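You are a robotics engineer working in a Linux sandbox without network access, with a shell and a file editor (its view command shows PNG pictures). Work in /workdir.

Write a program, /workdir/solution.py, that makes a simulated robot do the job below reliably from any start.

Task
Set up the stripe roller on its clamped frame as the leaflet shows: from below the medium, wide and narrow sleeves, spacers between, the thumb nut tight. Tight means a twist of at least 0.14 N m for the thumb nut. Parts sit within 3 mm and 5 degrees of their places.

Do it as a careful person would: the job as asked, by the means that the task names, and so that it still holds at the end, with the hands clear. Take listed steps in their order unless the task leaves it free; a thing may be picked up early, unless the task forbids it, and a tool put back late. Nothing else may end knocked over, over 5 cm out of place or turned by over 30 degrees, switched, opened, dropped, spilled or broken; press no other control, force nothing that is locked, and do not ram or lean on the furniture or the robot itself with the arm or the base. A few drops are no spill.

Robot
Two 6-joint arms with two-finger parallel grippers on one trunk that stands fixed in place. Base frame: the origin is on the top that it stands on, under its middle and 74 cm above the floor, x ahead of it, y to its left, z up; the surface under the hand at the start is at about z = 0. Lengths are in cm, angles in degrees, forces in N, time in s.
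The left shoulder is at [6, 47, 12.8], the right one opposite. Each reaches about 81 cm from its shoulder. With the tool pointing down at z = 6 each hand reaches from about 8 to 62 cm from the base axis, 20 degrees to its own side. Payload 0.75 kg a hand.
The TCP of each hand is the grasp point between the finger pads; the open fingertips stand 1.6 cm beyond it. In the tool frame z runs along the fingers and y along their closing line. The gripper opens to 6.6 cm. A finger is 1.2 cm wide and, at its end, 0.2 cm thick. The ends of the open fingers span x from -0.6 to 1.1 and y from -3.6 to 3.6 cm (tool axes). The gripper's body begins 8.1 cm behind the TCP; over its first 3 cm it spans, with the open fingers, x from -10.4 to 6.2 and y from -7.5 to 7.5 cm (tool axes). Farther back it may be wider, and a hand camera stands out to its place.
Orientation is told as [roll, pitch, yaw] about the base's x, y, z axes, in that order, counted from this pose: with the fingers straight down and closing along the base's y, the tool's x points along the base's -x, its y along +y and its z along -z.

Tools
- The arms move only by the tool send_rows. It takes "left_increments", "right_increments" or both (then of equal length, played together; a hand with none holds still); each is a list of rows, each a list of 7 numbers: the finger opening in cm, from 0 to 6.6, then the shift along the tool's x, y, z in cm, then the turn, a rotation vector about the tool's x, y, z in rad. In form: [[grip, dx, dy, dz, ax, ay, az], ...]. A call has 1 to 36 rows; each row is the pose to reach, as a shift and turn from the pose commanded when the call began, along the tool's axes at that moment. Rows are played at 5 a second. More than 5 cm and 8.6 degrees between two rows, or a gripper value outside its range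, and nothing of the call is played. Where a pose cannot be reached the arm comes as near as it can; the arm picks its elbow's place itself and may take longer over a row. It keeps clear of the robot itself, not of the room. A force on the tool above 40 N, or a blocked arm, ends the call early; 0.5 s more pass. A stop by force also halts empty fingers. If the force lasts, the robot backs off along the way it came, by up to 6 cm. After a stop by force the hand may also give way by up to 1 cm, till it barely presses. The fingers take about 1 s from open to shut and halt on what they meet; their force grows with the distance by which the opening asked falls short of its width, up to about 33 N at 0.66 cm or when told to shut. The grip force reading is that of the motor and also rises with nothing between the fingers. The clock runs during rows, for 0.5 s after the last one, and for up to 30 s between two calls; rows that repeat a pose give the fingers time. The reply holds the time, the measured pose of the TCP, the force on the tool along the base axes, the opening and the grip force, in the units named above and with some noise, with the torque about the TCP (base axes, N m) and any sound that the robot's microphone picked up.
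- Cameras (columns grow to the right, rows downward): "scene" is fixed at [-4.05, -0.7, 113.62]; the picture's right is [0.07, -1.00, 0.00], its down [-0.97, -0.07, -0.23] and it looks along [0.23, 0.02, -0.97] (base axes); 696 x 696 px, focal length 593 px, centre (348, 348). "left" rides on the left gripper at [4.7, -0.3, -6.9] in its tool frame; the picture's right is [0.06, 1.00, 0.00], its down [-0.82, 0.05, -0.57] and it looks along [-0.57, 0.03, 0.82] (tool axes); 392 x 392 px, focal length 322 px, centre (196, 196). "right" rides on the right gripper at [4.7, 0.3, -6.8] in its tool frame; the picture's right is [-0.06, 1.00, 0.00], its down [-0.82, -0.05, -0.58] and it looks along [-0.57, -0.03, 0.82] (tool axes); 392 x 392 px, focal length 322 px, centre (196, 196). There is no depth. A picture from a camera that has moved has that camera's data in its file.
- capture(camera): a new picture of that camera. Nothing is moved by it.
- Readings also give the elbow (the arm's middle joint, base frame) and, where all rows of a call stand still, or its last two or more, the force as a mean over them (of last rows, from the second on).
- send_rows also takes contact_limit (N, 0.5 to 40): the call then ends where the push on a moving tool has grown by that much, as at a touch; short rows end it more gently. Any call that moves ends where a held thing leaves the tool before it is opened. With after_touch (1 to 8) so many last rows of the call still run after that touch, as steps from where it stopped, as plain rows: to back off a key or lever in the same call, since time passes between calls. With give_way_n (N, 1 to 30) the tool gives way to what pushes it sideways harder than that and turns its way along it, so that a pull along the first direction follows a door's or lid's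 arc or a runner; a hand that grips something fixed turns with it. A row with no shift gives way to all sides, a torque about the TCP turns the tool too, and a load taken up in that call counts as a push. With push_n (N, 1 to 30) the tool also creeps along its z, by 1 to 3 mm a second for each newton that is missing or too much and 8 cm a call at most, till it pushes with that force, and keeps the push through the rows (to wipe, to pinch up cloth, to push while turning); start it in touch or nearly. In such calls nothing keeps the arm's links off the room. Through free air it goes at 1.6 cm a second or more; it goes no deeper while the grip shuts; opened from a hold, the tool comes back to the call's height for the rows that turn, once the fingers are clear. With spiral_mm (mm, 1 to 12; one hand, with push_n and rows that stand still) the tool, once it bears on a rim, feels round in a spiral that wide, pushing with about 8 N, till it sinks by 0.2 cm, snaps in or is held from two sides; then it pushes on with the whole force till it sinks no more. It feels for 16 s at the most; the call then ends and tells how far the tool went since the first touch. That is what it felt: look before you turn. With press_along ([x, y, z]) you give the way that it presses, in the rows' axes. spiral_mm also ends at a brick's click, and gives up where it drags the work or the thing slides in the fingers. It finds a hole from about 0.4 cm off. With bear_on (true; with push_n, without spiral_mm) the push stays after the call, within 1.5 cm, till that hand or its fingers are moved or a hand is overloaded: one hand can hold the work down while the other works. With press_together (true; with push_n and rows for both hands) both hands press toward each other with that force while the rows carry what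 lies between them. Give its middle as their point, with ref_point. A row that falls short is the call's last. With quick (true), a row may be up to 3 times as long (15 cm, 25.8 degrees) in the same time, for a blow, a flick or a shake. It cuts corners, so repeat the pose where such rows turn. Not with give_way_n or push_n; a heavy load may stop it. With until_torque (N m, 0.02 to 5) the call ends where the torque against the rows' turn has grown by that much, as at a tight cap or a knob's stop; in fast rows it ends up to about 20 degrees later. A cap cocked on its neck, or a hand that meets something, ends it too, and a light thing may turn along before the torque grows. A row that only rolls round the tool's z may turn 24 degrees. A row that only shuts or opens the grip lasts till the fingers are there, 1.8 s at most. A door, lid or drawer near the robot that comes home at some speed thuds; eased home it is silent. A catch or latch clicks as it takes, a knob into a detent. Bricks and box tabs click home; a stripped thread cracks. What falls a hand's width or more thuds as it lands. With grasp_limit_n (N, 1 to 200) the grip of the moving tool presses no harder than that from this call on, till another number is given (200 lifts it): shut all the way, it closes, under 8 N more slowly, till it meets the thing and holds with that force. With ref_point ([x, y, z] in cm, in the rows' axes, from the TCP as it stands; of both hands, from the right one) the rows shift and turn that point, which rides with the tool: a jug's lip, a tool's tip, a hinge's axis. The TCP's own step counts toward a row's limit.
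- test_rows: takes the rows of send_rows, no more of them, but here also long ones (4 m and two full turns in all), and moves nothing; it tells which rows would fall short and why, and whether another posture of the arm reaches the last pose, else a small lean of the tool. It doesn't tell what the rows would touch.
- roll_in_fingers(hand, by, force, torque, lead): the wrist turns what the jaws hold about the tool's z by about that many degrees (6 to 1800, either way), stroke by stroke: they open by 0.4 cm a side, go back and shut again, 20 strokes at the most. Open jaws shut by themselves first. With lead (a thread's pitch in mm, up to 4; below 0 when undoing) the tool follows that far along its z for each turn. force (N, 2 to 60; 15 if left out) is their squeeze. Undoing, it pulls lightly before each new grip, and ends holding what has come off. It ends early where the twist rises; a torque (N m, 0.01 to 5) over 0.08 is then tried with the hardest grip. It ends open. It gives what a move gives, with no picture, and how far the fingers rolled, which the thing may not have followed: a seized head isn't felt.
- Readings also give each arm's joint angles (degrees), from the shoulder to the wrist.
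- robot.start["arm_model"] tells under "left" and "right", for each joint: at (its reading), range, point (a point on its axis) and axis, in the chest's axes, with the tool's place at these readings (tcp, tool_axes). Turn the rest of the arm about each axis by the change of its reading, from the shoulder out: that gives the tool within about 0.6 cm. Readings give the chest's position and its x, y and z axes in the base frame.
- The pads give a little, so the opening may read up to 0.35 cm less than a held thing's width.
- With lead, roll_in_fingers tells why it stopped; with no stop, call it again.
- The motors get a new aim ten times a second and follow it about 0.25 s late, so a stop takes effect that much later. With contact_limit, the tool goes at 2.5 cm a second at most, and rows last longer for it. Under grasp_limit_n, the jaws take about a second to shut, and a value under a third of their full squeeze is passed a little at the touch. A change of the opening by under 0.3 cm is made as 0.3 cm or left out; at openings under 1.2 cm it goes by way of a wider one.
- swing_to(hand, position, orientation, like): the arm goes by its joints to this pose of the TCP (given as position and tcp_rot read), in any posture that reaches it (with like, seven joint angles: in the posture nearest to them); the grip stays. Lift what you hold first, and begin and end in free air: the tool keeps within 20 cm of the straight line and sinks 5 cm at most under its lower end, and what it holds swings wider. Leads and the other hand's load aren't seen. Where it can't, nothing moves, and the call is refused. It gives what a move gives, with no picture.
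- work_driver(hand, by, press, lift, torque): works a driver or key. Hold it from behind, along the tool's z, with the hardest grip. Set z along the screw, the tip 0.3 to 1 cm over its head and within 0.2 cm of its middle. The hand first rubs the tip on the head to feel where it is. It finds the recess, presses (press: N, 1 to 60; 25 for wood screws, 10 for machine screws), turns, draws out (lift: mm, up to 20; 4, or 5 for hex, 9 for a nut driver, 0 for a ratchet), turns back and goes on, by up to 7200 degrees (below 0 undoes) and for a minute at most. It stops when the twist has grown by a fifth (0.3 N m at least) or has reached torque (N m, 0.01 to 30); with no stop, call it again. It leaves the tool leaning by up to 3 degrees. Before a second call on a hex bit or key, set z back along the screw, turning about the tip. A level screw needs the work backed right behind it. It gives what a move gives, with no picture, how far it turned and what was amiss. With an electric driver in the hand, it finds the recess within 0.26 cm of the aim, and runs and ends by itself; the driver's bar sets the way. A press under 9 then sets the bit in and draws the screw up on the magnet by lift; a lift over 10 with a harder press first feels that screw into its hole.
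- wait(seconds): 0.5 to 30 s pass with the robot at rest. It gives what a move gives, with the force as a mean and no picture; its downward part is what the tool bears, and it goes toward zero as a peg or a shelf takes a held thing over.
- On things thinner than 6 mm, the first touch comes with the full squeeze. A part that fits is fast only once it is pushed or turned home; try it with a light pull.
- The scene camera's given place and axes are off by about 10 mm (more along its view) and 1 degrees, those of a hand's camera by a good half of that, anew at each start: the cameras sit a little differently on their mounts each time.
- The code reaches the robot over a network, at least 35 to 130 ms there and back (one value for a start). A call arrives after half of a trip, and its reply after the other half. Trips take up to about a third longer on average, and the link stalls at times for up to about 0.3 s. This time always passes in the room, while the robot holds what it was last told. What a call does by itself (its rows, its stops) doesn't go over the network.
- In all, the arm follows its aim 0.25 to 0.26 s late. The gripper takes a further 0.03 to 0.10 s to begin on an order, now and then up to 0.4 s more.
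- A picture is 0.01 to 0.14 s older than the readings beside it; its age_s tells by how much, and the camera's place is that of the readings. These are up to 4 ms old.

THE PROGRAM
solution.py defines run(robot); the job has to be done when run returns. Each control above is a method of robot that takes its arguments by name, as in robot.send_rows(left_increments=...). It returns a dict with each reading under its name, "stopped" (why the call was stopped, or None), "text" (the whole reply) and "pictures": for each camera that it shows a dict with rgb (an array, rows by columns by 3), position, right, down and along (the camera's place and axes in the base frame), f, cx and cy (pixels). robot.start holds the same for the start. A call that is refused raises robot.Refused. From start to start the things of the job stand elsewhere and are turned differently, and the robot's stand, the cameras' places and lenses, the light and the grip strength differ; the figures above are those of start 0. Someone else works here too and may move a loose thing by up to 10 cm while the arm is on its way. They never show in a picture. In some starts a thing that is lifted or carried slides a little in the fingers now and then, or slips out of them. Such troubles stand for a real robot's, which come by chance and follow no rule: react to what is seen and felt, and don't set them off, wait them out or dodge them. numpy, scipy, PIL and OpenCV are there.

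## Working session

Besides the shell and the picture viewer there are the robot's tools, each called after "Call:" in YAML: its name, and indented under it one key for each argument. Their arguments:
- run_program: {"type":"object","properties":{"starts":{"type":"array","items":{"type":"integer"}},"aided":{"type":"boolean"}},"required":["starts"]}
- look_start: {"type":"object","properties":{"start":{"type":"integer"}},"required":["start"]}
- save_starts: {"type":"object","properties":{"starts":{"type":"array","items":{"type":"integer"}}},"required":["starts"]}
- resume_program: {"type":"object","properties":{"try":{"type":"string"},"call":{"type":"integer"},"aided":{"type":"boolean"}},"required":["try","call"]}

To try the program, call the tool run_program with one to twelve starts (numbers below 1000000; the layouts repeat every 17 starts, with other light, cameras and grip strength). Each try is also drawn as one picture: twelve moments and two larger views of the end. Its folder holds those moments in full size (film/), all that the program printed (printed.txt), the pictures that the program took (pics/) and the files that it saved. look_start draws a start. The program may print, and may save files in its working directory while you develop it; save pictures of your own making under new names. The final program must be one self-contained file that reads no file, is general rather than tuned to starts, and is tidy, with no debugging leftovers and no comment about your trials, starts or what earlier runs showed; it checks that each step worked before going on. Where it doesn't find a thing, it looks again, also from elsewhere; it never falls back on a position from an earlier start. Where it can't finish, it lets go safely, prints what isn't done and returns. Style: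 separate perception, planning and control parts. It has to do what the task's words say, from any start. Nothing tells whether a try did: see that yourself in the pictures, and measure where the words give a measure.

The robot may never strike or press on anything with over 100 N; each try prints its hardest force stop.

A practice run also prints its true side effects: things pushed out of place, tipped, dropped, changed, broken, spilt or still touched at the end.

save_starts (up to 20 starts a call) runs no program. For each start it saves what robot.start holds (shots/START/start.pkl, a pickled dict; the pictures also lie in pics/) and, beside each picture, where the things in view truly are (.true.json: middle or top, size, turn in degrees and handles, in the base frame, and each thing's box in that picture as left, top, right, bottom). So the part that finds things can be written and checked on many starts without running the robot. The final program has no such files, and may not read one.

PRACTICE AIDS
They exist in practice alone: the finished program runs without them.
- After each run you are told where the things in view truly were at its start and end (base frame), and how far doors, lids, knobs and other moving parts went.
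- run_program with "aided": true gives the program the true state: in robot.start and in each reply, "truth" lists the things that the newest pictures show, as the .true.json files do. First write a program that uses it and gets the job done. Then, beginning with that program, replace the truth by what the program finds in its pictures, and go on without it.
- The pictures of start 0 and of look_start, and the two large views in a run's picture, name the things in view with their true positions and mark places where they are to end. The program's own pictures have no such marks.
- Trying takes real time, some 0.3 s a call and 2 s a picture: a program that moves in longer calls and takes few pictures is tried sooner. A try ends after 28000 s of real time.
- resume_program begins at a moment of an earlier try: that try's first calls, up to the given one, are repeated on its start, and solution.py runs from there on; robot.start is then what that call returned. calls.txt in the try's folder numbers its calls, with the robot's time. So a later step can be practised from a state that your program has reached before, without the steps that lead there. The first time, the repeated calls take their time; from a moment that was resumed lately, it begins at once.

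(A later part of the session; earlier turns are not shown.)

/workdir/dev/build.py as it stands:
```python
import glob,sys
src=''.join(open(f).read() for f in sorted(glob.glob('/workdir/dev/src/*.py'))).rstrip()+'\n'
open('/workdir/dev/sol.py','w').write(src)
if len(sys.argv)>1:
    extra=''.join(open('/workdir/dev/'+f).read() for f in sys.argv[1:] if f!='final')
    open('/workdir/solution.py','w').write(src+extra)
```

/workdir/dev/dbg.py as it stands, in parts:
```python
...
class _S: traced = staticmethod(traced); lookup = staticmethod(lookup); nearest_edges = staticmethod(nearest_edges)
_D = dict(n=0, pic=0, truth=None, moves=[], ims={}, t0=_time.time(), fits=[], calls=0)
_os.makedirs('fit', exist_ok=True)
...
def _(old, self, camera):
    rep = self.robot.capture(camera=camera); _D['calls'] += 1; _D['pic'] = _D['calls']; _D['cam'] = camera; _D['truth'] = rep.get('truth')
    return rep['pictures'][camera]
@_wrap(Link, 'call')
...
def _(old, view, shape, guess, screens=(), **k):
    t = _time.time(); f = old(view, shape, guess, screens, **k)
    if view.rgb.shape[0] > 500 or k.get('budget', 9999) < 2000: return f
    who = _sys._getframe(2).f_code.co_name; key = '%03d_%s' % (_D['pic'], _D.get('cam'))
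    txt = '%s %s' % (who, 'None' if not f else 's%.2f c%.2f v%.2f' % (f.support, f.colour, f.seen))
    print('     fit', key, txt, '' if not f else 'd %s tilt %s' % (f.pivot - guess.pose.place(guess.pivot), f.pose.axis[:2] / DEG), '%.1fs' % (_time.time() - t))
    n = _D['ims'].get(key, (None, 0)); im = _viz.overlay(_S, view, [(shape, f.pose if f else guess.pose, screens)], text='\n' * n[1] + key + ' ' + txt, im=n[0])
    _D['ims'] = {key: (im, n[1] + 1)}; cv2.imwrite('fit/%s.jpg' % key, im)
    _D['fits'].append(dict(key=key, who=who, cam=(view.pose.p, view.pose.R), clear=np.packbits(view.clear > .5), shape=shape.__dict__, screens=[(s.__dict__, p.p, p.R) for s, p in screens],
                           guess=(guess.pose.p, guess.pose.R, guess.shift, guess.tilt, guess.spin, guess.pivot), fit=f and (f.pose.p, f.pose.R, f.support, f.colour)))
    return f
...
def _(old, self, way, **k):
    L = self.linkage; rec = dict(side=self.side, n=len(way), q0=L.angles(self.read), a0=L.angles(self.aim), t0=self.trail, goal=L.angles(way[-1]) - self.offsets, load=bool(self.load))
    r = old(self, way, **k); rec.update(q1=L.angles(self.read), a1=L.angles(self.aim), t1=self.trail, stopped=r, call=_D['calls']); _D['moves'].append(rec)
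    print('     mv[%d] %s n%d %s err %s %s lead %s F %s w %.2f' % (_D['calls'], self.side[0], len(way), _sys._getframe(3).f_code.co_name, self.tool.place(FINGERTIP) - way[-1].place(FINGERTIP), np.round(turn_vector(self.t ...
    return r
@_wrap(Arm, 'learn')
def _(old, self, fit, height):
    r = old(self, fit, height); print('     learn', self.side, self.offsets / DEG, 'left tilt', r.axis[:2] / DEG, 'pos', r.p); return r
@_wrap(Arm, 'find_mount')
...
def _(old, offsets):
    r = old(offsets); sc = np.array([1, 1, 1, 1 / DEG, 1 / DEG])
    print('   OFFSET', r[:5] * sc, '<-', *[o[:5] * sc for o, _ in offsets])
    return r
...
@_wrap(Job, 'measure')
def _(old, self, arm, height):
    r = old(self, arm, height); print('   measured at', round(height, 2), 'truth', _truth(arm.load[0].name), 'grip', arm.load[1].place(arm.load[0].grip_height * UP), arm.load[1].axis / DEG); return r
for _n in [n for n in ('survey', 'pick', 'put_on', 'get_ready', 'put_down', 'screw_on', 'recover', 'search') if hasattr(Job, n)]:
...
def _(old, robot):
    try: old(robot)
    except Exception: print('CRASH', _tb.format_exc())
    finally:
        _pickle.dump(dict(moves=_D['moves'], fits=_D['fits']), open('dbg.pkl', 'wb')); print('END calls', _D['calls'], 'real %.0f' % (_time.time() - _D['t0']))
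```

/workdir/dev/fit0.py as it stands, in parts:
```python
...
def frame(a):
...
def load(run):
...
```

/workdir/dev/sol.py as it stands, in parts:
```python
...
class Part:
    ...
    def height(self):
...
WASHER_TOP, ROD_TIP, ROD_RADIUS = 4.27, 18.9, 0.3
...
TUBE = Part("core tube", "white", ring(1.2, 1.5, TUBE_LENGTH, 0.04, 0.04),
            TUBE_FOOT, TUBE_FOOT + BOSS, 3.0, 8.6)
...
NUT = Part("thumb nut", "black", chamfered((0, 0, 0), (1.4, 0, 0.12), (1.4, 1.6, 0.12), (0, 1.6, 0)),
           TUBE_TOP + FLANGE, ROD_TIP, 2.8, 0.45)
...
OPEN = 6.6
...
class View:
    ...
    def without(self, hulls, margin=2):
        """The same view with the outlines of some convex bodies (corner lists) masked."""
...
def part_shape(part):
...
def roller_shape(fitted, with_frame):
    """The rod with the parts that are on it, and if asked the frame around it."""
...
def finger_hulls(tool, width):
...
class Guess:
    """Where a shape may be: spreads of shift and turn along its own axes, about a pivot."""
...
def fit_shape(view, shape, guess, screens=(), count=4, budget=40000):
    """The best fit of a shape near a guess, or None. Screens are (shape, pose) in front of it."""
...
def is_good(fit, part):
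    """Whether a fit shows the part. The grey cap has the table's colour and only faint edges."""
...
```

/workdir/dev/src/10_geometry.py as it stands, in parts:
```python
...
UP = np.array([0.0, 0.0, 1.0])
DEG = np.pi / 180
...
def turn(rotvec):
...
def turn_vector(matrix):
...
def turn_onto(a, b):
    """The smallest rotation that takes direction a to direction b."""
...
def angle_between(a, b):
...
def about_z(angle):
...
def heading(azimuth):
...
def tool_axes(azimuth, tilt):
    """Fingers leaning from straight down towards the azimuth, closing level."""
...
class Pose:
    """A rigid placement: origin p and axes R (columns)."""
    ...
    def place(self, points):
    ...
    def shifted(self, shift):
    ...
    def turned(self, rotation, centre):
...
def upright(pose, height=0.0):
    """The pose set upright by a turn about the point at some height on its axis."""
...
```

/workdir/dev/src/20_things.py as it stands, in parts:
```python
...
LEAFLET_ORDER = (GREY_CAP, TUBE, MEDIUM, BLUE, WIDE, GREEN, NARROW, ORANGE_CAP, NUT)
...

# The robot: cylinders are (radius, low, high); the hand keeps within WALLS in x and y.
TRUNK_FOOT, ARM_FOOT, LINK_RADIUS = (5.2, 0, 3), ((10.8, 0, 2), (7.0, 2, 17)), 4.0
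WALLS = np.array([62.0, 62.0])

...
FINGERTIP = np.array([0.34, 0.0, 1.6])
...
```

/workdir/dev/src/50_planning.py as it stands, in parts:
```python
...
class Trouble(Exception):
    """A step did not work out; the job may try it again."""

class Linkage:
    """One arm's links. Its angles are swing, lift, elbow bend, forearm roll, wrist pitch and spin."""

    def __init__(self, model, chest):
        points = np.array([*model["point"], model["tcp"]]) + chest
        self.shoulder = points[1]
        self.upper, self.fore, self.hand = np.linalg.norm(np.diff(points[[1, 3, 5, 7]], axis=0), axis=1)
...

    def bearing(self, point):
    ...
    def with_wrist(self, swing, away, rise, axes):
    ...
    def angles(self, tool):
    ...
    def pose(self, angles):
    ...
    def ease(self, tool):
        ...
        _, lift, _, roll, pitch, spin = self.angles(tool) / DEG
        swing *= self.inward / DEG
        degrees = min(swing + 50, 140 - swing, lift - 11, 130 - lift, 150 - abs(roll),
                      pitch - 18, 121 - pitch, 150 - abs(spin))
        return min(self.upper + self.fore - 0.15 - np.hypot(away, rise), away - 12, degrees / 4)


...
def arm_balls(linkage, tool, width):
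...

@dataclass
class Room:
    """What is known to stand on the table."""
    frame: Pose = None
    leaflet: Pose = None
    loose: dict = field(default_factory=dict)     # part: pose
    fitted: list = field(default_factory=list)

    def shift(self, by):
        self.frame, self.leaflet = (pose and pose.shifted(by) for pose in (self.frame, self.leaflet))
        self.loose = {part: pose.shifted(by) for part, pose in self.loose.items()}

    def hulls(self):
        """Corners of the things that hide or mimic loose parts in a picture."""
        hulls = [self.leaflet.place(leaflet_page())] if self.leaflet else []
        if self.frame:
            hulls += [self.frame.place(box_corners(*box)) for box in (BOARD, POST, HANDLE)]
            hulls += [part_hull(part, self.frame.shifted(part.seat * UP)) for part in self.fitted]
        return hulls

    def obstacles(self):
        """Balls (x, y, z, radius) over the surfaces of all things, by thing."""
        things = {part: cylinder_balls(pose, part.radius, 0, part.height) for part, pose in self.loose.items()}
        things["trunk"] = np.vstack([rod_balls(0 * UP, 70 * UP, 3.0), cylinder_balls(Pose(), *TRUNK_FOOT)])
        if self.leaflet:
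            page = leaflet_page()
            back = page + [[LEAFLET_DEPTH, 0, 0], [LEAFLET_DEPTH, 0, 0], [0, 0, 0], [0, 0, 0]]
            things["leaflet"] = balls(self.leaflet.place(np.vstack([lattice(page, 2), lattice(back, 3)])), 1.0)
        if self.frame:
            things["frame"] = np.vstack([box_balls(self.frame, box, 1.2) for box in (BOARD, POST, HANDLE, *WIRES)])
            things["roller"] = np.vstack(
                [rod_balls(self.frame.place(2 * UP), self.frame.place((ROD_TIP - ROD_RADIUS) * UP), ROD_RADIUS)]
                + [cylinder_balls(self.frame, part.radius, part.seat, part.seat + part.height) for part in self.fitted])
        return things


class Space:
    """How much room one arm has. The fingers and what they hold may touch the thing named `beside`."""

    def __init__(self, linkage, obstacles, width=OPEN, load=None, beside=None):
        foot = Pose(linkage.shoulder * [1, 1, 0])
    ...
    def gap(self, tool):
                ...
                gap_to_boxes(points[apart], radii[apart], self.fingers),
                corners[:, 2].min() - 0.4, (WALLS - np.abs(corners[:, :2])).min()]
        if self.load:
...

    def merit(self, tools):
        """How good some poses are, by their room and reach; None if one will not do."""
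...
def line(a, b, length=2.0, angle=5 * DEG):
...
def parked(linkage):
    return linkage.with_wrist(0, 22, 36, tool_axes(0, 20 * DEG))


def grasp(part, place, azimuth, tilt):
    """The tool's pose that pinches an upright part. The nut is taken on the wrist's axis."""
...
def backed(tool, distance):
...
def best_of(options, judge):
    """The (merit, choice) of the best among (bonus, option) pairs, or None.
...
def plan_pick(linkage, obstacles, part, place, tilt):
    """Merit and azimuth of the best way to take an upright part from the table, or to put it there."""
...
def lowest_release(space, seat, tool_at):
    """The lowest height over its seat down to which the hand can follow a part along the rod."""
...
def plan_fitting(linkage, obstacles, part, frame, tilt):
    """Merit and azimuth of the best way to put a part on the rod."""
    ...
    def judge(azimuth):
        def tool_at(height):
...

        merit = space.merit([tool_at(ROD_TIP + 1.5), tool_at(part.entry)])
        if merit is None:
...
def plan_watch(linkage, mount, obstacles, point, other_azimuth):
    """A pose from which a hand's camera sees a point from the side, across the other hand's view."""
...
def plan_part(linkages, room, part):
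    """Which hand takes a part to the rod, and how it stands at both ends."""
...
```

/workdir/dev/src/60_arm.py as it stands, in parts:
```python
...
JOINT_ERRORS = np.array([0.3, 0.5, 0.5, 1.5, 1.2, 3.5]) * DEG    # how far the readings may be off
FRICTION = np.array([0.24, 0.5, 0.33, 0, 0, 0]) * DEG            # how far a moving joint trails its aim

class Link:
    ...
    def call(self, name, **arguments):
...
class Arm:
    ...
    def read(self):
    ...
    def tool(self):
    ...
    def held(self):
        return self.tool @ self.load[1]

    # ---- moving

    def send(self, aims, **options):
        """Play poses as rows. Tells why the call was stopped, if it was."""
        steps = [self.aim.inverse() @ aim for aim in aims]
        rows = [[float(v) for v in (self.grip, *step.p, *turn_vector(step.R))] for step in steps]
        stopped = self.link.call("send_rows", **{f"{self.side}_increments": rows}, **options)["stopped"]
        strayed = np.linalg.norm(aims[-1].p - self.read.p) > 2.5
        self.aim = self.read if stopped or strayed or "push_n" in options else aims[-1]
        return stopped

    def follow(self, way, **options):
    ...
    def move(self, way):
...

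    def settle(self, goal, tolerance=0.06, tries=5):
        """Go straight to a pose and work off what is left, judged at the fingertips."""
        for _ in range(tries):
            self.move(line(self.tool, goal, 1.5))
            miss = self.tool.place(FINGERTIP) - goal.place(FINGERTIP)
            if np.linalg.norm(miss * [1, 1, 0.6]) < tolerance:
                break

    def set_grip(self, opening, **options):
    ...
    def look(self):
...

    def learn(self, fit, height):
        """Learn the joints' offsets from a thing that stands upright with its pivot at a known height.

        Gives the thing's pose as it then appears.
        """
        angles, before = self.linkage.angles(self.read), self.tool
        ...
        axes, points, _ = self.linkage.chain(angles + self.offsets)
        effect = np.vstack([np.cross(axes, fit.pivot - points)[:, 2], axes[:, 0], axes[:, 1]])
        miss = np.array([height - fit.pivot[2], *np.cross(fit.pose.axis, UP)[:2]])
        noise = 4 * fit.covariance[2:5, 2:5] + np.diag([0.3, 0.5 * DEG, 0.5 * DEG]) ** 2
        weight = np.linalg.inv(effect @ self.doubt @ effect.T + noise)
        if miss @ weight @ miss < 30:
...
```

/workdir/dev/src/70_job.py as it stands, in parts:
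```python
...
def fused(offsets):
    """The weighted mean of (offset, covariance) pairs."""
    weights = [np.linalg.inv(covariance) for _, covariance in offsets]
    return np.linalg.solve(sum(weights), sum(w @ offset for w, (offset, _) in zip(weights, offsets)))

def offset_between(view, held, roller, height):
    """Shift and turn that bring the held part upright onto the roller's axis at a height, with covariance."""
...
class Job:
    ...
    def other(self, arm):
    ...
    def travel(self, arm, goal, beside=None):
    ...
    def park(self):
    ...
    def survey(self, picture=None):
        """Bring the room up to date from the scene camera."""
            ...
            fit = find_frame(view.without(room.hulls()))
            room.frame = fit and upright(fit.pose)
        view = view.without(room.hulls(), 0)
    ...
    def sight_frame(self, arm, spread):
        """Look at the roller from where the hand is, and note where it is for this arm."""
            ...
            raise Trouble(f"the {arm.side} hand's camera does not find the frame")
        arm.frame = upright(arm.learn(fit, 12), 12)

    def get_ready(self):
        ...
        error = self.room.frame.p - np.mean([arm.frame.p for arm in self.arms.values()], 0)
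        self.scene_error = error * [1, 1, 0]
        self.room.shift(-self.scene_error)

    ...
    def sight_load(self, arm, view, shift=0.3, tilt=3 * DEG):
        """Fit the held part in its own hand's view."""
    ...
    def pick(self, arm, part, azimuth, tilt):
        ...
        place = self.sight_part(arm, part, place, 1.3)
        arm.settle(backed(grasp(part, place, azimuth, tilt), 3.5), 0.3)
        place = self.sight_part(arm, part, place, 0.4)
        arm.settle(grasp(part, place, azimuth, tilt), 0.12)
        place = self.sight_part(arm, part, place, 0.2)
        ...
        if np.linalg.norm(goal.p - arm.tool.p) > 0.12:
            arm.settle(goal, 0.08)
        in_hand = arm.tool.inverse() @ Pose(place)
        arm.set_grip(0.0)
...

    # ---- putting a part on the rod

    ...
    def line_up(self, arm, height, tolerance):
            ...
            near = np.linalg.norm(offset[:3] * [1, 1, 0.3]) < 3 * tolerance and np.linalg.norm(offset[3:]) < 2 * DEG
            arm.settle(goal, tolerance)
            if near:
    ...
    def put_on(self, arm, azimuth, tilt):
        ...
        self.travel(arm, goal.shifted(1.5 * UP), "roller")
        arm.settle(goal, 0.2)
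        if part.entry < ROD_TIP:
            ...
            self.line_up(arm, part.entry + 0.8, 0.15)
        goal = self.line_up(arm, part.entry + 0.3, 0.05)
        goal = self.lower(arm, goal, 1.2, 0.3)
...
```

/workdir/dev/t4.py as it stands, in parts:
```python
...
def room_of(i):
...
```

```bash
cd /workdir/dev; python3 - <<'E'
p='/workdir/dev/dbg.py'; s=open(p).read()
s=s.replace("    return rep['pictures'][camera]","    q = rep['pictures'][camera]; _D['raw']['%03d_%s' % (_D['pic'], camera)] = dict(q, rgb=cv2.imencode('.png', np.asarray(q['rgb']))[1])\n    return q")
s=s.replace("fits=[], calls=0)","fits=[], calls=0, raw={})").replace("fits=_D['fits'])","fits=_D['fits'], raw=_D['raw'])")
s=s.replace("rec = dict(side=self.side, n=len(way),","rec = dict(side=self.side, n=len(way), prev=L.angles(way[-2]) - self.offsets if len(way) > 1 else L.angles(self.read),")
s=s.replace("_D['fits'].append(dict(key=key,","_D['fits'].append(dict(key=key, f=view.f,")
open(p,'w').write(s)
p='/workdir/dev/src/20_things.py'; s=open(p).read()
s=s.replace('''; the hand keeps within WALLS in x and y.''','''. The arms keep within ROOM in x and y.''').replace("WALLS = np.array([62.0, 62.0])","ROOM = np.array([[-30.0, -62.5], [63.0, 75.0]])")
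open(p,'w').write(s)
p='/workdir/dev/src/50_planning.py'; s=open(p).read()
s=s.replace('''        swing *= self.inward / DEG
        degrees = min(swing + 50, 140 - swing, lift - 11, 130 - lift, 150 - abs(roll),
                      pitch - 18, 121 - pitch, 150 - abs(spin))
        return min(self.upper + self.fore - 0.15 - np.hypot(away, rise), away - 12, degrees / 4)
''','''        elbow_corner = self.shoulder + self.upper * np.cos((lift + 11.3) * DEG) * heading(swing)
        swing *= self.inward / DEG
        degrees = min(swing + 50, 140 - swing, lift - 11, 130 - lift, 150 - abs(roll),
                      pitch - 18, 121 - pitch, 150 - abs(spin))
        return min(self.upper + self.fore - 0.15 - np.hypot(away, rise), away - 12, degrees / 4,
                   gap_to_walls(elbow_corner) - 3)
''')
s=s.replace('''class Linkage:''','''def gap_to_walls(points):
    return min((points[..., :2] - ROOM[0]).min(), (ROOM[1] - points[..., :2]).min())


class Linkage:''')
s=s.replace("(WALLS - np.abs(corners[:, :2])).min()]","gap_to_walls(corners)]")
s=s.replace("return linkage.with_wrist(0, 22, 36, tool_axes(0, 20 * DEG))","return linkage.with_wrist(0, 28, 32, tool_axes(0, 20 * DEG))")
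open(p,'w').write(s)
p='/workdir/dev/src/60_arm.py'; s=open(p).read()
s=s.replace("[0.24, 0.5, 0.33, 0, 0, 0]","[0.32, 0.62, 0.6, 0, 0, 0]")
s=s.replace('''    def settle(self, goal, tolerance=0.06, tries=5):
        """Go straight to a pose and work off what is left, judged at the fingertips."""
        for _ in range(tries):
            self.move(line(self.tool, goal, 1.5))
            miss = self.tool.place(FINGERTIP) - goal.place(FINGERTIP)
            if np.linalg.norm(miss * [1, 1, 0.6]) < tolerance:
                break
''','''    def settle(self, goal, sideways, vertical, tries=5):
        """Go straight to a pose and work off what is left at the fingertips, within two tolerances."""
        aim = goal
        for _ in range(tries):
            self.move(line(self.tool, aim, 1.0))
            miss = self.tool.place(FINGERTIP) - goal.place(FINGERTIP)
            if np.hypot(*miss[:2]) < sideways and abs(miss[2]) < vertical:
                break
            aim = goal.shifted(miss[2] * UP) if abs(miss[2]) < 0.7 * vertical else goal
''')
open(p,'w').write(s)
p='/workdir/dev/src/70_job.py'; s=open(p).read()
s=s.replace("3.5), 0.3)","3.5), 0.3, 0.5)").replace("azimuth, tilt), 0.12)","azimuth, tilt), 0.15, 0.2)").replace("> 0.12:\n            arm.settle(goal, 0.08)","> 0.18:\n            arm.settle(goal, 0.12, 0.15)")
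s=s.replace("arm.settle(goal, tolerance)","arm.settle(goal, tolerance, 2.5 * tolerance)").replace("arm.settle(goal, 0.2)","arm.settle(goal, 0.3, 0.5)").replace("part.entry + 0.3, 0.05)","part.entry + 0.35, 0.07)")
open(p,'w').write(s)
E
cat > t6.py <<'E'
from t4 import *
for i in map(int,sys.argv[1:]):
    s,r=room_of(i); L={h:Linkage(s['arm_model'][h],np.array(s['chest position'])) for h in('left','right')}; out=[]; t=time.time()
    for part in LEAFLET_ORDER[:-1]:
        if part in r.loose:
            p=plan_part(L,r,part)
            if p:
                l=L[p.side]; ob=r.obstacles(); m=plan_pick(l,ob,part,r.loose[part].p,p.tilt)[0]; m2=plan_fitting(l,ob,part,r.frame,p.tilt)
                out.append('%s:%s%d(%d,%d)%.1f/%.1f'%(part.name[:4],p.side[0],round(p.tilt/DEG),round((p.pick_azimuth-l.bearing(r.loose[part].p))/DEG),round((p.put_azimuth-l.bearing(r.frame.p))/DEG),m,m2[0] if m2 else 9))
            else: out.append(part.name[:4]+':NONE')
            del r.loose[part]
        r.fitted.append(part)
    print(i,'%.0fs'%(time.time()-t),' '.join(out))
E
python3 build.py dbg.py; python3 t6.py $(seq 0 16)
```

```text
0 8s grey:r28(60,10)-0.5/-0.5 core:r28(50,0)-0.3/-0.0 medi:l35(40,0)-0.2/-0.1 blue:r28(-50,0)-0.5/-0.0 wide:l28(-30,0)-0.1/-0.0 gree:r20(40,0)-0.2/-0.0 narr:l28(-30,0)-0.2/-0.0 oran:r28(30,0)-0.3/-0.0
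1 5s grey:l35(-30,0)-0.2/-0.1 core:r28(0,0)-0.0/-0.0 medi:l35(30,0)-0.1/-0.1 blue:r28(-50,0)-0.3/-0.0 wide:l28(-30,0)-0.1/-0.0 gree:r28(70,0)-0.7/-0.0 narr:l28(30,0)-0.2/-0.0 oran:l28(10,0)-0.0/-0.0
2 4s grey:l35(-30,0)-0.1/-0.1 core:r28(30,0)-0.1/-0.0 medi:l35(30,0)-0.2/-0.1 blue:l28(0,0)-0.0/-0.0 wide:r28(-10,0)-0.1/-0.0 gree:r20(20,0)-0.1/-0.0 narr:l28(-40,0)-0.2/-0.0 oran:r28(70,0)-0.6/-0.0
3 8s grey:l35(-30,0)-0.1/-0.1 core:l35(0,0)-0.0/-0.0 medi:l35(-40,0)-0.2/-0.1 blue:r28(-60,0)-0.5/-0.0 wide:l28(-30,0)-0.1/-0.0 gree:r28(40,0)-0.2/-0.0 narr:l28(30,0)-0.2/-0.0 oran:r28(20,0)-0.0/-0.0
4 9s grey:l42(-20,-20)-0.6/-0.0 core:r28(70,0)-0.7/-0.0 medi:l35(30,0)-0.2/-0.1 blue:r28(-30,0)-0.2/-0.0 wide:l28(-30,0)-0.1/-0.0 gree:r28(-70,0)-0.7/-0.0 narr:l20(40,0)-0.2/-0.0 oran:r28(-30,0)-0.1/-0.0
5 8s grey:l35(-30,0)-0.3/-0.1 core:r28(20,0)-0.1/-0.0 medi:l35(30,0)-0.2/-0.1 blue:r28(-30,0)-0.1/-0.0 wide:l28(30,0)-0.1/-0.0 gree:r28(30,0)-0.3/-0.0 narr:l28(60,0)-0.5/-0.0 oran:l28(-30,0)-0.1/-0.0
6 6s grey:l35(-50,0)-0.4/-0.1 core:r20(-30,0)-1.6/-0.3 medi:l35(-30,0)-0.2/-0.1 blue:r28(-30,10)-0.2/-0.0 wide:l28(-30,0)-0.1/-0.0 gree:r28(70,0)-0.7/-0.0 oran:r28(-10,0)-0.0/-0.0
7 5s grey:l35(-20,0)-0.0/-0.1 core:r35(80,0)-0.9/-0.0 medi:l35(-40,0)-0.2/-0.1 blue:r28(40,10)-0.2/-0.0 wide:r28(-20,0)-0.0/-0.0 gree:r28(-90,0)-1.3/-0.0 narr:l28(-30,0)-0.2/-0.0 oran:r20(0,0)-0.3/-0.0
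8 6s grey:l35(-30,0)-0.1/-0.1 core:l28(-40,0)-0.3/-0.0 medi:l35(-40,0)-0.2/-0.1 blue:r28(-50,0)-0.4/-0.0 wide:r28(-10,0)-0.0/-0.0 gree:r28(70,0)-1.2/-0.0 narr:l28(-60,0)-0.4/-0.0 oran:r28(30,0)-0.1/-0.0
9 5s grey:l35(-30,0)-0.2/-0.1 core:r28(30,0)-0.1/-0.0 medi:l35(-30,0)-0.2/-0.1 blue:r28(30,10)-0.2/-0.0 wide:l28(-20,0)-0.1/-0.0 gree:r28(-40,0)-0.2/-0.0 narr:l20(-40,0)-0.2/-0.0 oran:r28(50,0)-0.3/-0.0
10 6s grey:l35(-20,0)-0.1/-0.1 core:r20(-50,0)-0.4/-0.0 medi:l35(30,0)-0.2/-0.1 blue:r28(-40,10)-0.3/-0.0 wide:r35(0,0)-0.1/-0.0 gree:r20(40,0)-0.2/-0.0 narr:l35(30,0)-0.1/-0.0 oran:r20(20,0)-0.1/-0.0
11 8s grey:r28(-30,10)-0.1/-0.5 core:r28(30,0)-0.2/-0.0 medi:l35(30,0)-0.2/-0.1 blue:l28(-10,0)-0.1/-0.0 wide:l28(-30,0)-0.1/-0.0 gree:r20(30,0)-0.1/-0.0 narr:l28(-30,0)-0.2/-0.0 oran:r28(40,0)-0.3/-0.0
12 6s grey:l35(30,0)-0.1/-0.1 core:r28(0,0)-0.0/-0.0 medi:l35(30,0)-0.1/-0.1 blue:r28(-50,0)-0.4/-0.0 wide:l28(-30,0)-0.1/-0.0 gree:r28(70,0)-0.7/-0.0 narr:l20(-30,0)-0.2/-0.0 oran:r28(70,0)-0.6/-0.0
13 7s grey:l35(-30,0)-0.1/-0.1 core:r35(80,0)-0.7/-0.0 medi:l35(30,0)-0.2/-0.1 blue:r28(-40,10)-0.2/-0.0 wide:l35(30,0)-0.1/-0.0 gree:r20(20,0)-0.1/-0.0 narr:l35(-40,0)-0.2/-0.0 oran:r28(110,0)-1.7/-0.0
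14 5s grey:l35(-30,0)-0.1/-0.1 core:r20(10,0)-0.1/-0.0 medi:l35(-30,0)-0.2/-0.1 blue:l28(0,0)-0.0/-0.0 wide:l28(-30,0)-0.1/-0.0 gree:r28(40,0)-0.2/-0.0 narr:l28(30,0)-0.2/-0.0 oran:r28(60,0)-0.5/-0.0
15 6s grey:l35(-30,0)-0.2/-0.1 core:r28(0,0)-0.0/-0.0 medi:l35(-30,0)-0.2/-0.1 blue:l35(0,0)-0.3/-0.0 wide:l20(10,0)-0.1/-0.0 gree:r28(60,0)-0.4/-0.0 narr:l28(40,0)-0.2/-0.0 oran:r28(30,0)-0.1/-0.0
16 4s grey:l35(30,0)-0.1/-0.1 core:r28(-10,0)-0.0/-0.0 medi:l35(-30,0)-0.2/-0.1 blue:r28(30,0)-0.2/-0.0 wide:l28(-30,0)-0.1/-0.0 gree:r28(70,0)-0.8/-0.0 narr:l20(-30,0)-0.2/-0.0 oran:l28(-10,0)-0.0/-0.0
```

Call:
run_program:
  starts: [0]
  aided: true

```text
start 0: the program ran to its end; ended at 117 s after 74 calls; force stops 0; side effects: sr core is still touched; picture: runs/008_start0/film.png
truly, at the start (base frame, cm): grey end cap middle [40.5, -6.0, 1.1], turned -124.0 degrees; orange end cap middle [39.2, -27.5, 1.1], turned -131.0 degrees; core tube middle [14.9, -20.5, 6.0], turned -80.0 degrees; medium roller sleeve middle [21.6, 13.5, 1.3], turned -122.0 degrees; blue spacer middle [22.4, -22.5, 1.2], turned 130.0 degrees; wide roller sleeve middle [33.5, 20.6, 2.1], turned 56.0 degrees; green spacer middle [19.4, -30.0, 0.7], turned -73.0 degrees; narrow roller sleeve middle [30.0, 32.1, 0.7], turned -69.0 degrees; thumb nut middle [35.5, 10.9, 0.8], turned 143.0 degrees; leaflet middle [51.8, 21.4, 13.3], turned -85.0 degrees; red tester pot middle [22.5, 70.0, 1.5], turned -85.0 degrees; right window middle [76.2, 55.3, 53.7], turned to 0.0 degrees (shut 0.0, open 40.0)
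truly, at the end (base frame, cm): grey end cap middle [30.5, -2.0, 5.3], turned -155.0 degrees; orange end cap middle [39.2, -27.5, 1.1], turned -131.0 degrees; core tube middle [30.8, -2.4, 26.6], turned -139.0 degrees; medium roller sleeve middle [21.6, 13.5, 1.3], turned -122.0 degrees; blue spacer middle [22.4, -22.5, 1.2], turned 130.0 degrees; wide roller sleeve middle [33.5, 20.6, 2.1], turned 56.0 degrees; green spacer middle [19.4, -30.0, 0.7], turned -73.0 degrees; narrow roller sleeve middle [30.0, 32.1, 0.7], turned -69.0 degrees; thumb nut middle [35.5, 10.9, 0.8], turned 143.0 degrees; leaflet middle [51.8, 21.4, 13.3], turned -85.0 degrees
truly, parts that move: right window turns from 0 (shut) to 40 (open) degrees: 0 at the start, 0 to 0 on the way, 0 at the end
urvey call 58 sim 92 real 67
   room [30.51 -3.07 -0.79] {'medium': [21.7, 12.4], 'wide': [33.2, 19.3], 'narrow': [29.9, 30.6], 'orange': [39.0, -28.3], 'blue': [22.3, -23.4], 'green': [19.3, -30.8], 'core': [14.9, -21.4], 'thumb': [35.2, 9.6]}
core tube Plan(side='right', tilt=0.4886921905584123, pick_azimuth=np.float64(2.109070635355465), put_azimuth=np.float64(1.0619116642933686))
== pick call 59 sim 92 real 69
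     mv[60] r n25 travel err [ 0.02 -0.21 -0.04] [-0.9 -0.7 -0.3] lead [0.22 0.34 0.36] F [-1.7 -1.7 -1.3] w 5.24
     fit 061_right sight_part s0.85 c0.33 v0.85 d [ 0.05  0.81 -0.13] tilt [-0.92  0.37] 0.3s
     learn right [ 0.   -0.1   0.07 -0.81  1.37 -1.58] left tilt [-0.52  0.3 ] pos [ 14.89 -20.59  -0.07]
     mv[62] r n8 settle err [ 0.11 -0.18 -0.03] [-0.3 -0.2  0.4] lead [-0.3   0.12 -0.3 ] F [ 0.1 -0.9  0.8] w 5.24
     fit 063_right sight_part s0.80 c0.33 v0.85 d [-0.13  0.01  0.06] tilt [-0.57  0.47] 0.1s
     learn right [ 0.   -0.12  0.1  -0.54  1.39 -1.61] left tilt [-0.35  0.34] pos [ 14.67 -20.53   0.02]
     mv[64] r n4 settle err [ 0.08 -0.    0.03] [ 0.1  0.3 -0.3] lead [-0.39  0.05 -0.35] F [0.9 0.8 1.2] w 5.24
     fit 065_right sight_part s0.79 c0.33 v0.85 d [-0.06 -0.08 -0.01] tilt [ 0.25 -0.78] 0.1s
     learn right [ 0.   -0.12  0.08 -0.79  1.43 -1.36] left tilt [ 0.2  -0.57] pos [ 14.55 -20.53  -0.02]
   grip[66] right 0.0 -> 2.96 33.1
     mv[67] r n4 pick err [0.07 0.15 0.33] [ 0.5 -0.4  0.1] lead [-0.04  0.34  0.65] F [ 0.1  0.9 -1.7] w 2.96
     fit 068_right sight_load s0.75 c0.29 v0.72 d [0.15 0.08 0.08] tilt [0.11 0.4 ] 0.2s
== put_on call 68 sim 106 real 77
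     mv[69] l n25 travel err [ 0.19  0.94 -0.96] [ 2.2 -0.5 -0.1] lead [-0.46 -0.28  0.17] F [0.8 1.2 1.7] w 6.60
     fit 070_left sight_frame s0.79 c0.92 v0.85 d [-0.2   0.34 -0.3 ] tilt [ 0.36 -0.56] 0.3s
     learn left [ 0.    0.21 -0.43 -2.69  0.6  -4.08] left tilt [ 0.2  -0.19] pos [29.19 -2.68  0.02]
     mv[71] r n15 travel err [-0.41  0.33 -0.91] [-1.   0.4  0.5] lead [0.12 0.14 0.49] F [-1.5 -2.8 -2.9] w 2.96
     mv[72] r n1 settle err [ 0.27 -0.13 -0.14] [-0.7  0.4 -0.5] lead [ 0.06 -0.55  0.91] F [2.  3.5 1.6] w 2.96
     fit 073_right sight_load s0.77 c0.27 v0.71 d [-0.04 -0.04 -0.04] tilt [1.18 1.59] 0.2s
     fit 073_right measure None  0.0s
     fit 074_left measure s0.79 c0.93 v0.85 d [ 0.02 -0.02 -0.  ] tilt [ 0.19 -0.19] 0.2s
     fit 074_left measure None  0.0s
Not done: the watching hand does not see the core tube
END calls 74 real 85
```

```bash
cd /workdir/dev; python3 - <<'E'
p='/workdir/dev/src/70_job.py'; s=open(p).read()
a=s.index("    # ---- putting a part on the rod")
s=s[:a]+'''    def put_down(self, arm, place, azimuth):
        part = arm.load[0]
        goal = arm.holding(place, azimuth)
        self.travel(arm, goal.shifted(5 * UP))
        self.sight_load(arm, arm.look())
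        goal = arm.holding(place, azimuth)
        arm.settle(goal.shifted(UP), 0.3, 0.3)
        arm.move(line(arm.tool, goal.shifted(-0.25 * UP), 0.3))
        self.let_go(arm)
        self.room.loose[part] = Pose(place)

    def let_go(self, arm):
        arm.set_grip(arm.load[0].release)
        arm.load = None
        arm.move(line(arm.tool, backed(arm.tool, 7), 1.2))

    # ---- putting a part on the rod

    def watch(self, arm, azimuth, height, across):
        """Set the other hand's camera on the roller, clear of where this arm is going to work."""
        part, watcher, frame = arm.load[0], self.other(arm), self.room.frame
        tilt = angle_between(arm.tool.axis, -UP)
        sweep = np.vstack([arm_balls(arm.linkage, grasp(part, frame.place(h * UP), azimuth, tilt), OPEN)
                           for h in (height + 4, height, part.seat)])
        obstacles = dict(self.room.obstacles(), other=sweep + [0, 0, 0, 1.5])
        point = frame.place((max(height, 8) - 0.5) * UP)
        self.travel(watcher, plan_watch(watcher.linkage, watcher.mount, obstacles, point, across))

    def offset_by_watcher(self, arm, height, spread):
        part, watcher = arm.load[0], self.other(arm)
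        shape, roller = part_shape(part), roller_shape(self.room.fitted, True)
        pivot = min(height, ROD_TIP) * UP
        view = watcher.look()
        across = Pose(watcher.frame.p - arm.frame.p)
        guess = Guess(watcher.frame, spread, watcher.tilt_doubt, 1.5 * DEG, pivot)
        stack = fit_shape(view.without(finger_hulls(across @ arm.tool, arm.width), 6), roller, guess,
                          [(shape, across @ arm.held)])
        if not stack or stack.support < 0.45:
            raise Trouble("the watching hand does not see the roller")
        across = Pose(stack.pivot - arm.frame.place(pivot))
        view = view.without(finger_hulls(across @ arm.tool, arm.width), 4)
        held = fit_shape(view, shape, Guess(across @ arm.held, 0.45, 1.5 * DEG), [(roller, stack.pose)])
        if not is_good(held, part):
            raise Trouble(f"the watching hand does not see the {part.name}")
        watcher.frame = upright(watcher.learn(stack, pivot[2]), pivot[2])
        return offset_between(view, held, stack, height)

    def measure(self, arm, height, tolerance):
        """Shift and turn that the held part needs to be on the roller's axis at a height, by both hands' cameras."""
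        view = arm.look()
        held = self.sight_load(arm, view, 0.15, 2 * DEG)
        guess = Guess(arm.frame, 0.35, 0.8 * DEG, 1.5 * DEG, min(height, ROD_TIP) * UP)
        stack = fit_shape(view, roller_shape(self.room.fitted, True), guess, [(part_shape(arm.load[0]), held.pose)])
        offsets = [offset_between(view, held, stack, height)] if stack and stack.support > 0.45 else []
        offsets.append(self.offset_by_watcher(arm, height, 0.35))
        offset, doubt = fused(offsets)
        if doubt > tolerance:
            self.watch(arm, arm.azimuth, height, self.other(arm).azimuth)
            offset, doubt = fused(offsets + [self.offset_by_watcher(arm, height, 0.6)])
        arm.frame = Pose(arm.held.p + offset[:3] - height * UP, arm.frame.R)
        return offset

    def line_up(self, arm, height, tolerance):
        """Bring the held part onto the roller's axis at a height; gives the tool's pose for that."""
        for _ in range(5):
            offset = self.measure(arm, height, 1.6 * tolerance)
            goal = arm.tool.turned(turn(offset[3:]), arm.held.p).shifted(offset[:3])
            near = np.linalg.norm(offset[:3] * [1, 1, 0.3]) < 4 * tolerance and np.linalg.norm(offset[3:]) < 2 * DEG
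            arm.settle(goal, tolerance, min(0.4, 2.5 * tolerance))
            if near:
                return goal
        raise Trouble(f"the {arm.load[0].name} could not be lined up")

    def lower(self, arm, goal, depth, step):
        """Go straight down from a pose, with a halt to correct the way after each step."""
        for share in np.linspace(0, 1, int(np.ceil(depth / step)) + 1)[1:]:
            arm.move(line(arm.tool, goal.shifted(-share * depth * UP), 0.7))
        return goal.shifted(-depth * UP)

    def bring_over(self, arm, azimuth):
        """Carry the held part to just over what it has to fit, and give the tool's pose there."""
        part = arm.load[0]
        self.watch(arm, azimuth, ROD_TIP - 0.7, azimuth)
        self.sight_frame(self.other(arm), 0.7)
        goal = arm.holding(arm.frame.place((ROD_TIP + 1.2) * UP), azimuth)
        self.travel(arm, goal.shifted(2 * UP), "roller")
        arm.settle(goal, 0.3, 0.4)
        if part.entry < ROD_TIP:
            goal = self.line_up(arm, ROD_TIP + 1, 0.25)
            self.lower(arm, goal, ROD_TIP + 0.3 - part.entry, 3)
            if part is TUBE:
                self.watch(arm, azimuth, part.entry, azimuth)
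                self.offset_by_watcher(arm, part.entry, 0.7)
        else:
            self.line_up(arm, part.entry + 0.9, 0.2)
        return self.line_up(arm, part.entry + 0.35, 0.08)

    def put_on(self, arm, azimuth):
        part, frame = arm.load[0], self.room.frame
        goal = self.bring_over(arm, azimuth)
        goal = self.lower(arm, goal, 1.2, 0.3)
        self.measure(arm, part.entry - 0.85, 9)
        space = Space(arm.linkage, self.room.obstacles(), part.release, beside="roller")
        lowest = lowest_release(space, part.seat, lambda h: arm.tool.shifted(frame.place(h * UP) - arm.held.p))
        self.lower(arm, goal, max(0.01, part.entry - 0.85 - lowest - 0.1), 2)
        self.let_go(arm)
        self.room.fitted.append(part)
        self.sight_frame(self.other(arm), 0.3)

    def screw_on(self, arm, azimuth):
        goal = self.bring_over(arm, azimuth)
        goal = self.lower(arm, goal, 0.6, 0.3)
        self.measure(arm, ROD_TIP, 9)
        watcher = self.other(arm)
        watcher.move(line(watcher.tool, backed(watcher.tool, 6)))
        self.measure(arm, ROD_TIP, 9)
        print("MARK")
        for _ in range(4):
            self.link.call("roll_in_fingers", hand=arm.side, by=1000, lead=1.0, torque=0.2)
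            print(arm.read.p, arm.width, self.link.readings["text"])
            arm.look()
            watcher.look()

    def take(self, part, side, azimuth, tilt):
        arm = self.arms[side]
        try:
            self.pick(arm, part, azimuth, tilt)
            return arm
        except Trouble as trouble:
            print("TROUBLE", trouble)
            if arm.load:
                raise
            arm.set_grip(part.opening)
            arm.move(line(arm.tool, backed(arm.tool, 5)))

    def run(self):
        self.get_ready()
        linkages = {side: arm.linkage for side, arm in self.arms.items()}
        for part in LEAFLET_ORDER[len(self.room.fitted):]:
            for attempt in range(4):
                self.park()
                self.survey()
                plan = plan_part(linkages, self.room, part) or plan_relay(linkages, self.room, part)
                print(part.name, plan)
                arm = self.take(part, plan.side, plan.pick_azimuth, plan.tilt)
                if arm and plan.place is not None:
                    self.put_down(arm, plan.place, plan.put_azimuth)
                elif arm:
                    (self.screw_on if part is NUT else self.put_on)(arm, plan.put_azimuth)
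                    break


def run(robot):
    try:
        Job(robot).run()
    except Trouble as trouble:
        print("Not done:", trouble)
'''
s=s.replace('''    """The weighted mean of (offset, covariance) pairs."""
    weights = [np.linalg.inv(covariance) for _, covariance in offsets]
    return np.linalg.solve(sum(weights), sum(w @ offset for w, (offset, _) in zip(weights, offsets)))''','''    """The weighted mean of (offset, covariance) pairs, and its spread in the worst level direction."""
    weights = [np.linalg.inv(covariance) for _, covariance in offsets]
    covariance = np.linalg.inv(sum(weights))
    mean = covariance @ sum(w @ offset for w, (offset, _) in zip(weights, offsets))
    return mean, float(np.sqrt(np.linalg.eigvalsh(covariance[:2, :2]).max()))''')
s=s.replace("room.frame = fit and upright(fit.pose)","room.frame = fit and upright(fit.pose)")
s=s.replace('''        self.scene_error = error * [1, 1, 0]
        self.room.shift(-self.scene_error)''','''        self.scene_error = self.room.frame.p * UP + error * [1, 1, 0]
        self.room.shift(-self.scene_error)''')
s=s.replace("arm.frame = upright(arm.learn(fit, 12), 12)","arm.frame = upright(arm.learn(fit, 12, self.room.frame), 12)")
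open(p,'w').write(s)

p='/workdir/dev/src/60_arm.py'; s=open(p).read()
s=s.replace('''        return self.tool @ self.load[1]
''','''        return self.tool @ self.load[1]

    @property
    def azimuth(self):
        x, y, _ = self.tool.R[:, 1]
        return np.arctan2(-x, y)

    def holding(self, place, azimuth):
        """The tool's pose that holds its part upright at a place."""
        held = self.held
        spin = about_z(azimuth - self.azimuth) @ turn_onto(held.axis, UP)
        return self.tool.turned(spin, held.p).shifted(place - held.p)
''')
s=s.replace('''    def learn(self, fit, height):
        """Learn the joints' offsets from a thing that stands upright with its pivot at a known height.

        Gives the thing's pose as it then appears.
        """''','''    def learn(self, fit, height, facing=None):
        """Learn the joints' offsets from a thing that stands upright with its pivot at a known height.

        A pose for `facing` tells how it is turned. Gives the thing's pose as it then appears.
        """''')
s=s.replace('''        effect = np.vstack([np.cross(axes, fit.pivot - points)[:, 2], axes[:, 0], axes[:, 1]])
        miss = np.array([height - fit.pivot[2], *np.cross(fit.pose.axis, UP)[:2]])
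        noise = 4 * fit.covariance[2:5, 2:5] + np.diag([0.3, 0.5 * DEG, 0.5 * DEG]) ** 2
''','''        effect = np.vstack([np.cross(axes, fit.pivot - points)[:, 2], axes.T])
        miss = np.array([height - fit.pivot[2], *turn_vector((facing or upright(fit.pose)).R @ fit.pose.R.T)])
        noise = 4 * fit.covariance[2:, 2:] + np.diag([0.3, 0.5 * DEG, 0.5 * DEG, 1.2 * DEG if facing else 9]) ** 2
''')
open(p,'w').write(s)

p='/workdir/dev/src/50_planning.py'; s=open(p).read()
s=s.replace('''        self.frame, self.leaflet = (pose and pose.shifted(by) for pose in (self.frame, self.leaflet))
        self.loose = {part: pose.shifted(by) for part, pose in self.loose.items()}''','''        self.frame, self.leaflet = (pose and pose.shifted(by) for pose in (self.frame, self.leaflet))
        self.loose = {part: pose.shifted(by * [1, 1, 0]) for part, pose in self.loose.items()}''')
a=s.index("@dataclass\nclass Plan:")
s=s[:a]+'''@dataclass
class Plan:
    """Which hand takes a part and how it stands at both ends; the second is the rod, or a place on the table."""
    side: str
    tilt: float
    pick_azimuth: float
    put_azimuth: float
    place: np.ndarray = None


def leans(sides, part):
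    """Hands and tilts, with a bonus for the handiest. The nut is turned by the wrist, which has to be near upright."""
    if part is NUT:
        return [(-0.5 * tilt, (side, tilt * DEG)) for side in sides for tilt in (0, 2, 4, 6)]
    return [(-0.0015 * (tilt - 28) ** 2, (side, tilt * DEG)) for side in sides for tilt in (12, 20, 28, 35, 42)]


def best_fitting(linkages, room, part):
    """Merit and (side, tilt) of the best way to put a part on the rod, wherever it comes from."""
    others = {name: thing for name, thing in room.obstacles().items() if name is not part}

    def judge(option):
        put = plan_fitting(linkages[option[0]], others, part, room.frame, option[1])
        return put and (put[0], option)

    return best_of(leans(linkages, part), judge)


def plan_part(linkages, room, part):
    """The plan that takes a part straight to the rod, or None if there is no good one."""
    obstacles = room.obstacles()
    others = {name: thing for name, thing in obstacles.items() if name is not part}

    def judge(option):
        side, tilt = option
        pick = plan_pick(linkages[side], obstacles, part, room.loose[part].p, tilt)
        put = pick and plan_fitting(linkages[side], others, part, room.frame, tilt)
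        return put and (pick[0] + put[0], Plan(side, tilt, pick[1], put[1]))

    best, ideal = best_of(leans(linkages, part), judge), part is NUT and best_fitting(linkages, room, part)
    return best[1] if best and not (ideal and best[0] < ideal[0] - 1.5) else None


def plan_relay(linkages, room, part):
    """The plan that sets a part down where it can be taken to the rod from."""
    obstacles = room.obstacles()
    others = {name: thing for name, thing in obstacles.items() if name is not part}
    fitting = best_fitting(linkages, room, part)
    if not fitting:
        raise Trouble(f"no hand can put the {part.name} on the rod")
    taker, taker_tilt = fitting[1]
    things = np.vstack([thing for thing in others.values()])
    spots = [np.array([x, y, 0.0]) for x, y in product(range(10, 46, 4), range(-28, 29, 4))]
    spots = [(0.2 * min(10, np.linalg.norm((things[:, :3] - spot)[:, :2], axis=1).min()) - 0.02 * abs(spot[1]), spot)
             for spot in spots]

    def judge(option):
        side, tilt = option
        pick = plan_pick(linkages[side], obstacles, part, room.loose[part].p, tilt)

        def judge_spot(spot):
            take = plan_pick(linkages[taker], others, part, spot, taker_tilt)
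            put = take and plan_pick(linkages[side], others, part, spot, tilt)
            return put and (take[0] + put[0], Plan(side, tilt, pick[1], put[1], spot))

        best = pick and best_of(spots, judge_spot)
        return best and (pick[0] + best[0] - 2, best[1])

    best = best_of(leans(linkages, None), judge)
    if not best:
        raise Trouble(f"no hand can take the {part.name} from where it is")
    return best[1]


'''
s=s.replace("merit = space.merit([tool_at(ROD_TIP + 1.5), tool_at(part.entry)])","merit = space.merit([tool_at(ROD_TIP + (0.5 if part is NUT else 1.5)), tool_at(part.entry)])")
open(p,'w').write(s)
p='/workdir/dev/dbg.py'; s=open(p).read()
s=s.replace("print('   OFFSET', r[:5] * sc,","print('   OFFSET', r[0][:5] * sc, '%.2f' % r[1],")
s=s.replace("def _(old, self, arm, height):\n    r = old(self, arm, height)","def _(old, self, arm, height, *a):\n    r = old(self, arm, height, *a)")
s=s.replace("def _(old, self, fit, height):\n    r = old(self, fit, height)","def _(old, self, fit, height, *a):\n    r = old(self, fit, height, *a)")
open(p,'w').write(s)
E
cat > t7.py <<'E'
from t4 import *
for i in map(int,sys.argv[1:]):
    s,r=room_of(i); L={h:Linkage(s['arm_model'][h],np.array(s['chest position'])) for h in('left','right')}; t=time.time()
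    r.fitted=list(LEAFLET_ORDER[:-1]); r.loose={NUT:r.loose[NUT]}
    b=best_fitting(L,r,NUT); p=plan_part(L,r,NUT) or plan_relay(L,r,NUT)
    print(i,r.frame.p,r.loose[NUT].p,'%.1f'%b[0],b[1][0],round(b[1][1]/DEG),'|',p.side,round(p.tilt/DEG),p.place,'%.0fs'%(time.time()-t))
E
python3 build.py dbg.py; python3 t7.py $(seq 0 16)
```

```text
0 [30.6 -2.1 -0. ] [35.5 10.9  0. ] -0.1 right 0 | left 28 [14. -8.  0.] 1s
1 [30.7 -2.1 -0. ] [32.5 10.8  0. ] -0.1 right 0 | left 20 [14. -8.  0.] 1s
2 [35.6 -2.   0. ] [27.5  1.8  0. ] -1.7 right 2 | left 28 [18.  0.  0.] 2s
3 [30.5 -1.8 -0. ] [28.1 13.9  0. ] -0.2 right 0 | left 20 [14. -8.  0.] 1s
4 [25.4 -1.6  0. ] [33.1  0.5  0. ] -0.0 right 0 | right 12 [ 10. -12.   0.] 5s
5 [25.6 -2.1  0. ] [27.3  6.1  0. ] -0.0 right 0 | left 28 [ 10. -16.   0.] 5s
6 [35.6 -2.1 -0. ] [33.5  4.1  0. ] -1.6 right 2 | left 42 [18.  0.  0.] 3s
7 [35.4 -6.5  0. ] [39.1  5.2  0. ] -0.0 right 0 | left 28 [18.  0.  0.] 1s
8 [30.5 -2.4 -0. ] [31.1 13.7  0. ] -0.1 right 0 | left 20 [14. -8.  0.] 1s
9 [35.5 -2.1 -0. ] [39.1  5.   0. ] -1.6 right 2 | left 35 [18.  0.  0.] 2s
10 [35.6 -7.  -0. ] [31.1  4.1  0. ] -0.0 right 0 | right 0 None 0s
11 [25.6 -2.1 -0. ] [28.9  8.3  0. ] -0.0 right 0 | left 0 None 0s
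12 [30.8 -2.6 -0. ] [31.3  8.1  0. ] -0.1 right 0 | left 28 [14. -8.  0.] 2s
13 [35.6 -7.  -0. ] [27.  -6.2  0. ] -0.0 right 0 | left 35 [18.  0.  0.] 3s
14 [30.8 -7.1 -0. ] [34.8  8.5  0. ] -0.0 right 0 | left 20 [18.  4.  0.] 1s
15 [25.3 -6.7 -0. ] [37.1 -4.   0. ] -0.0 right 0 | right 0 None 0s
16 [30.4 -2.5 -0. ] [30.2 13.6  0. ] -0.1 right 0 | left 20 [14. -8.  0.] 1s
```

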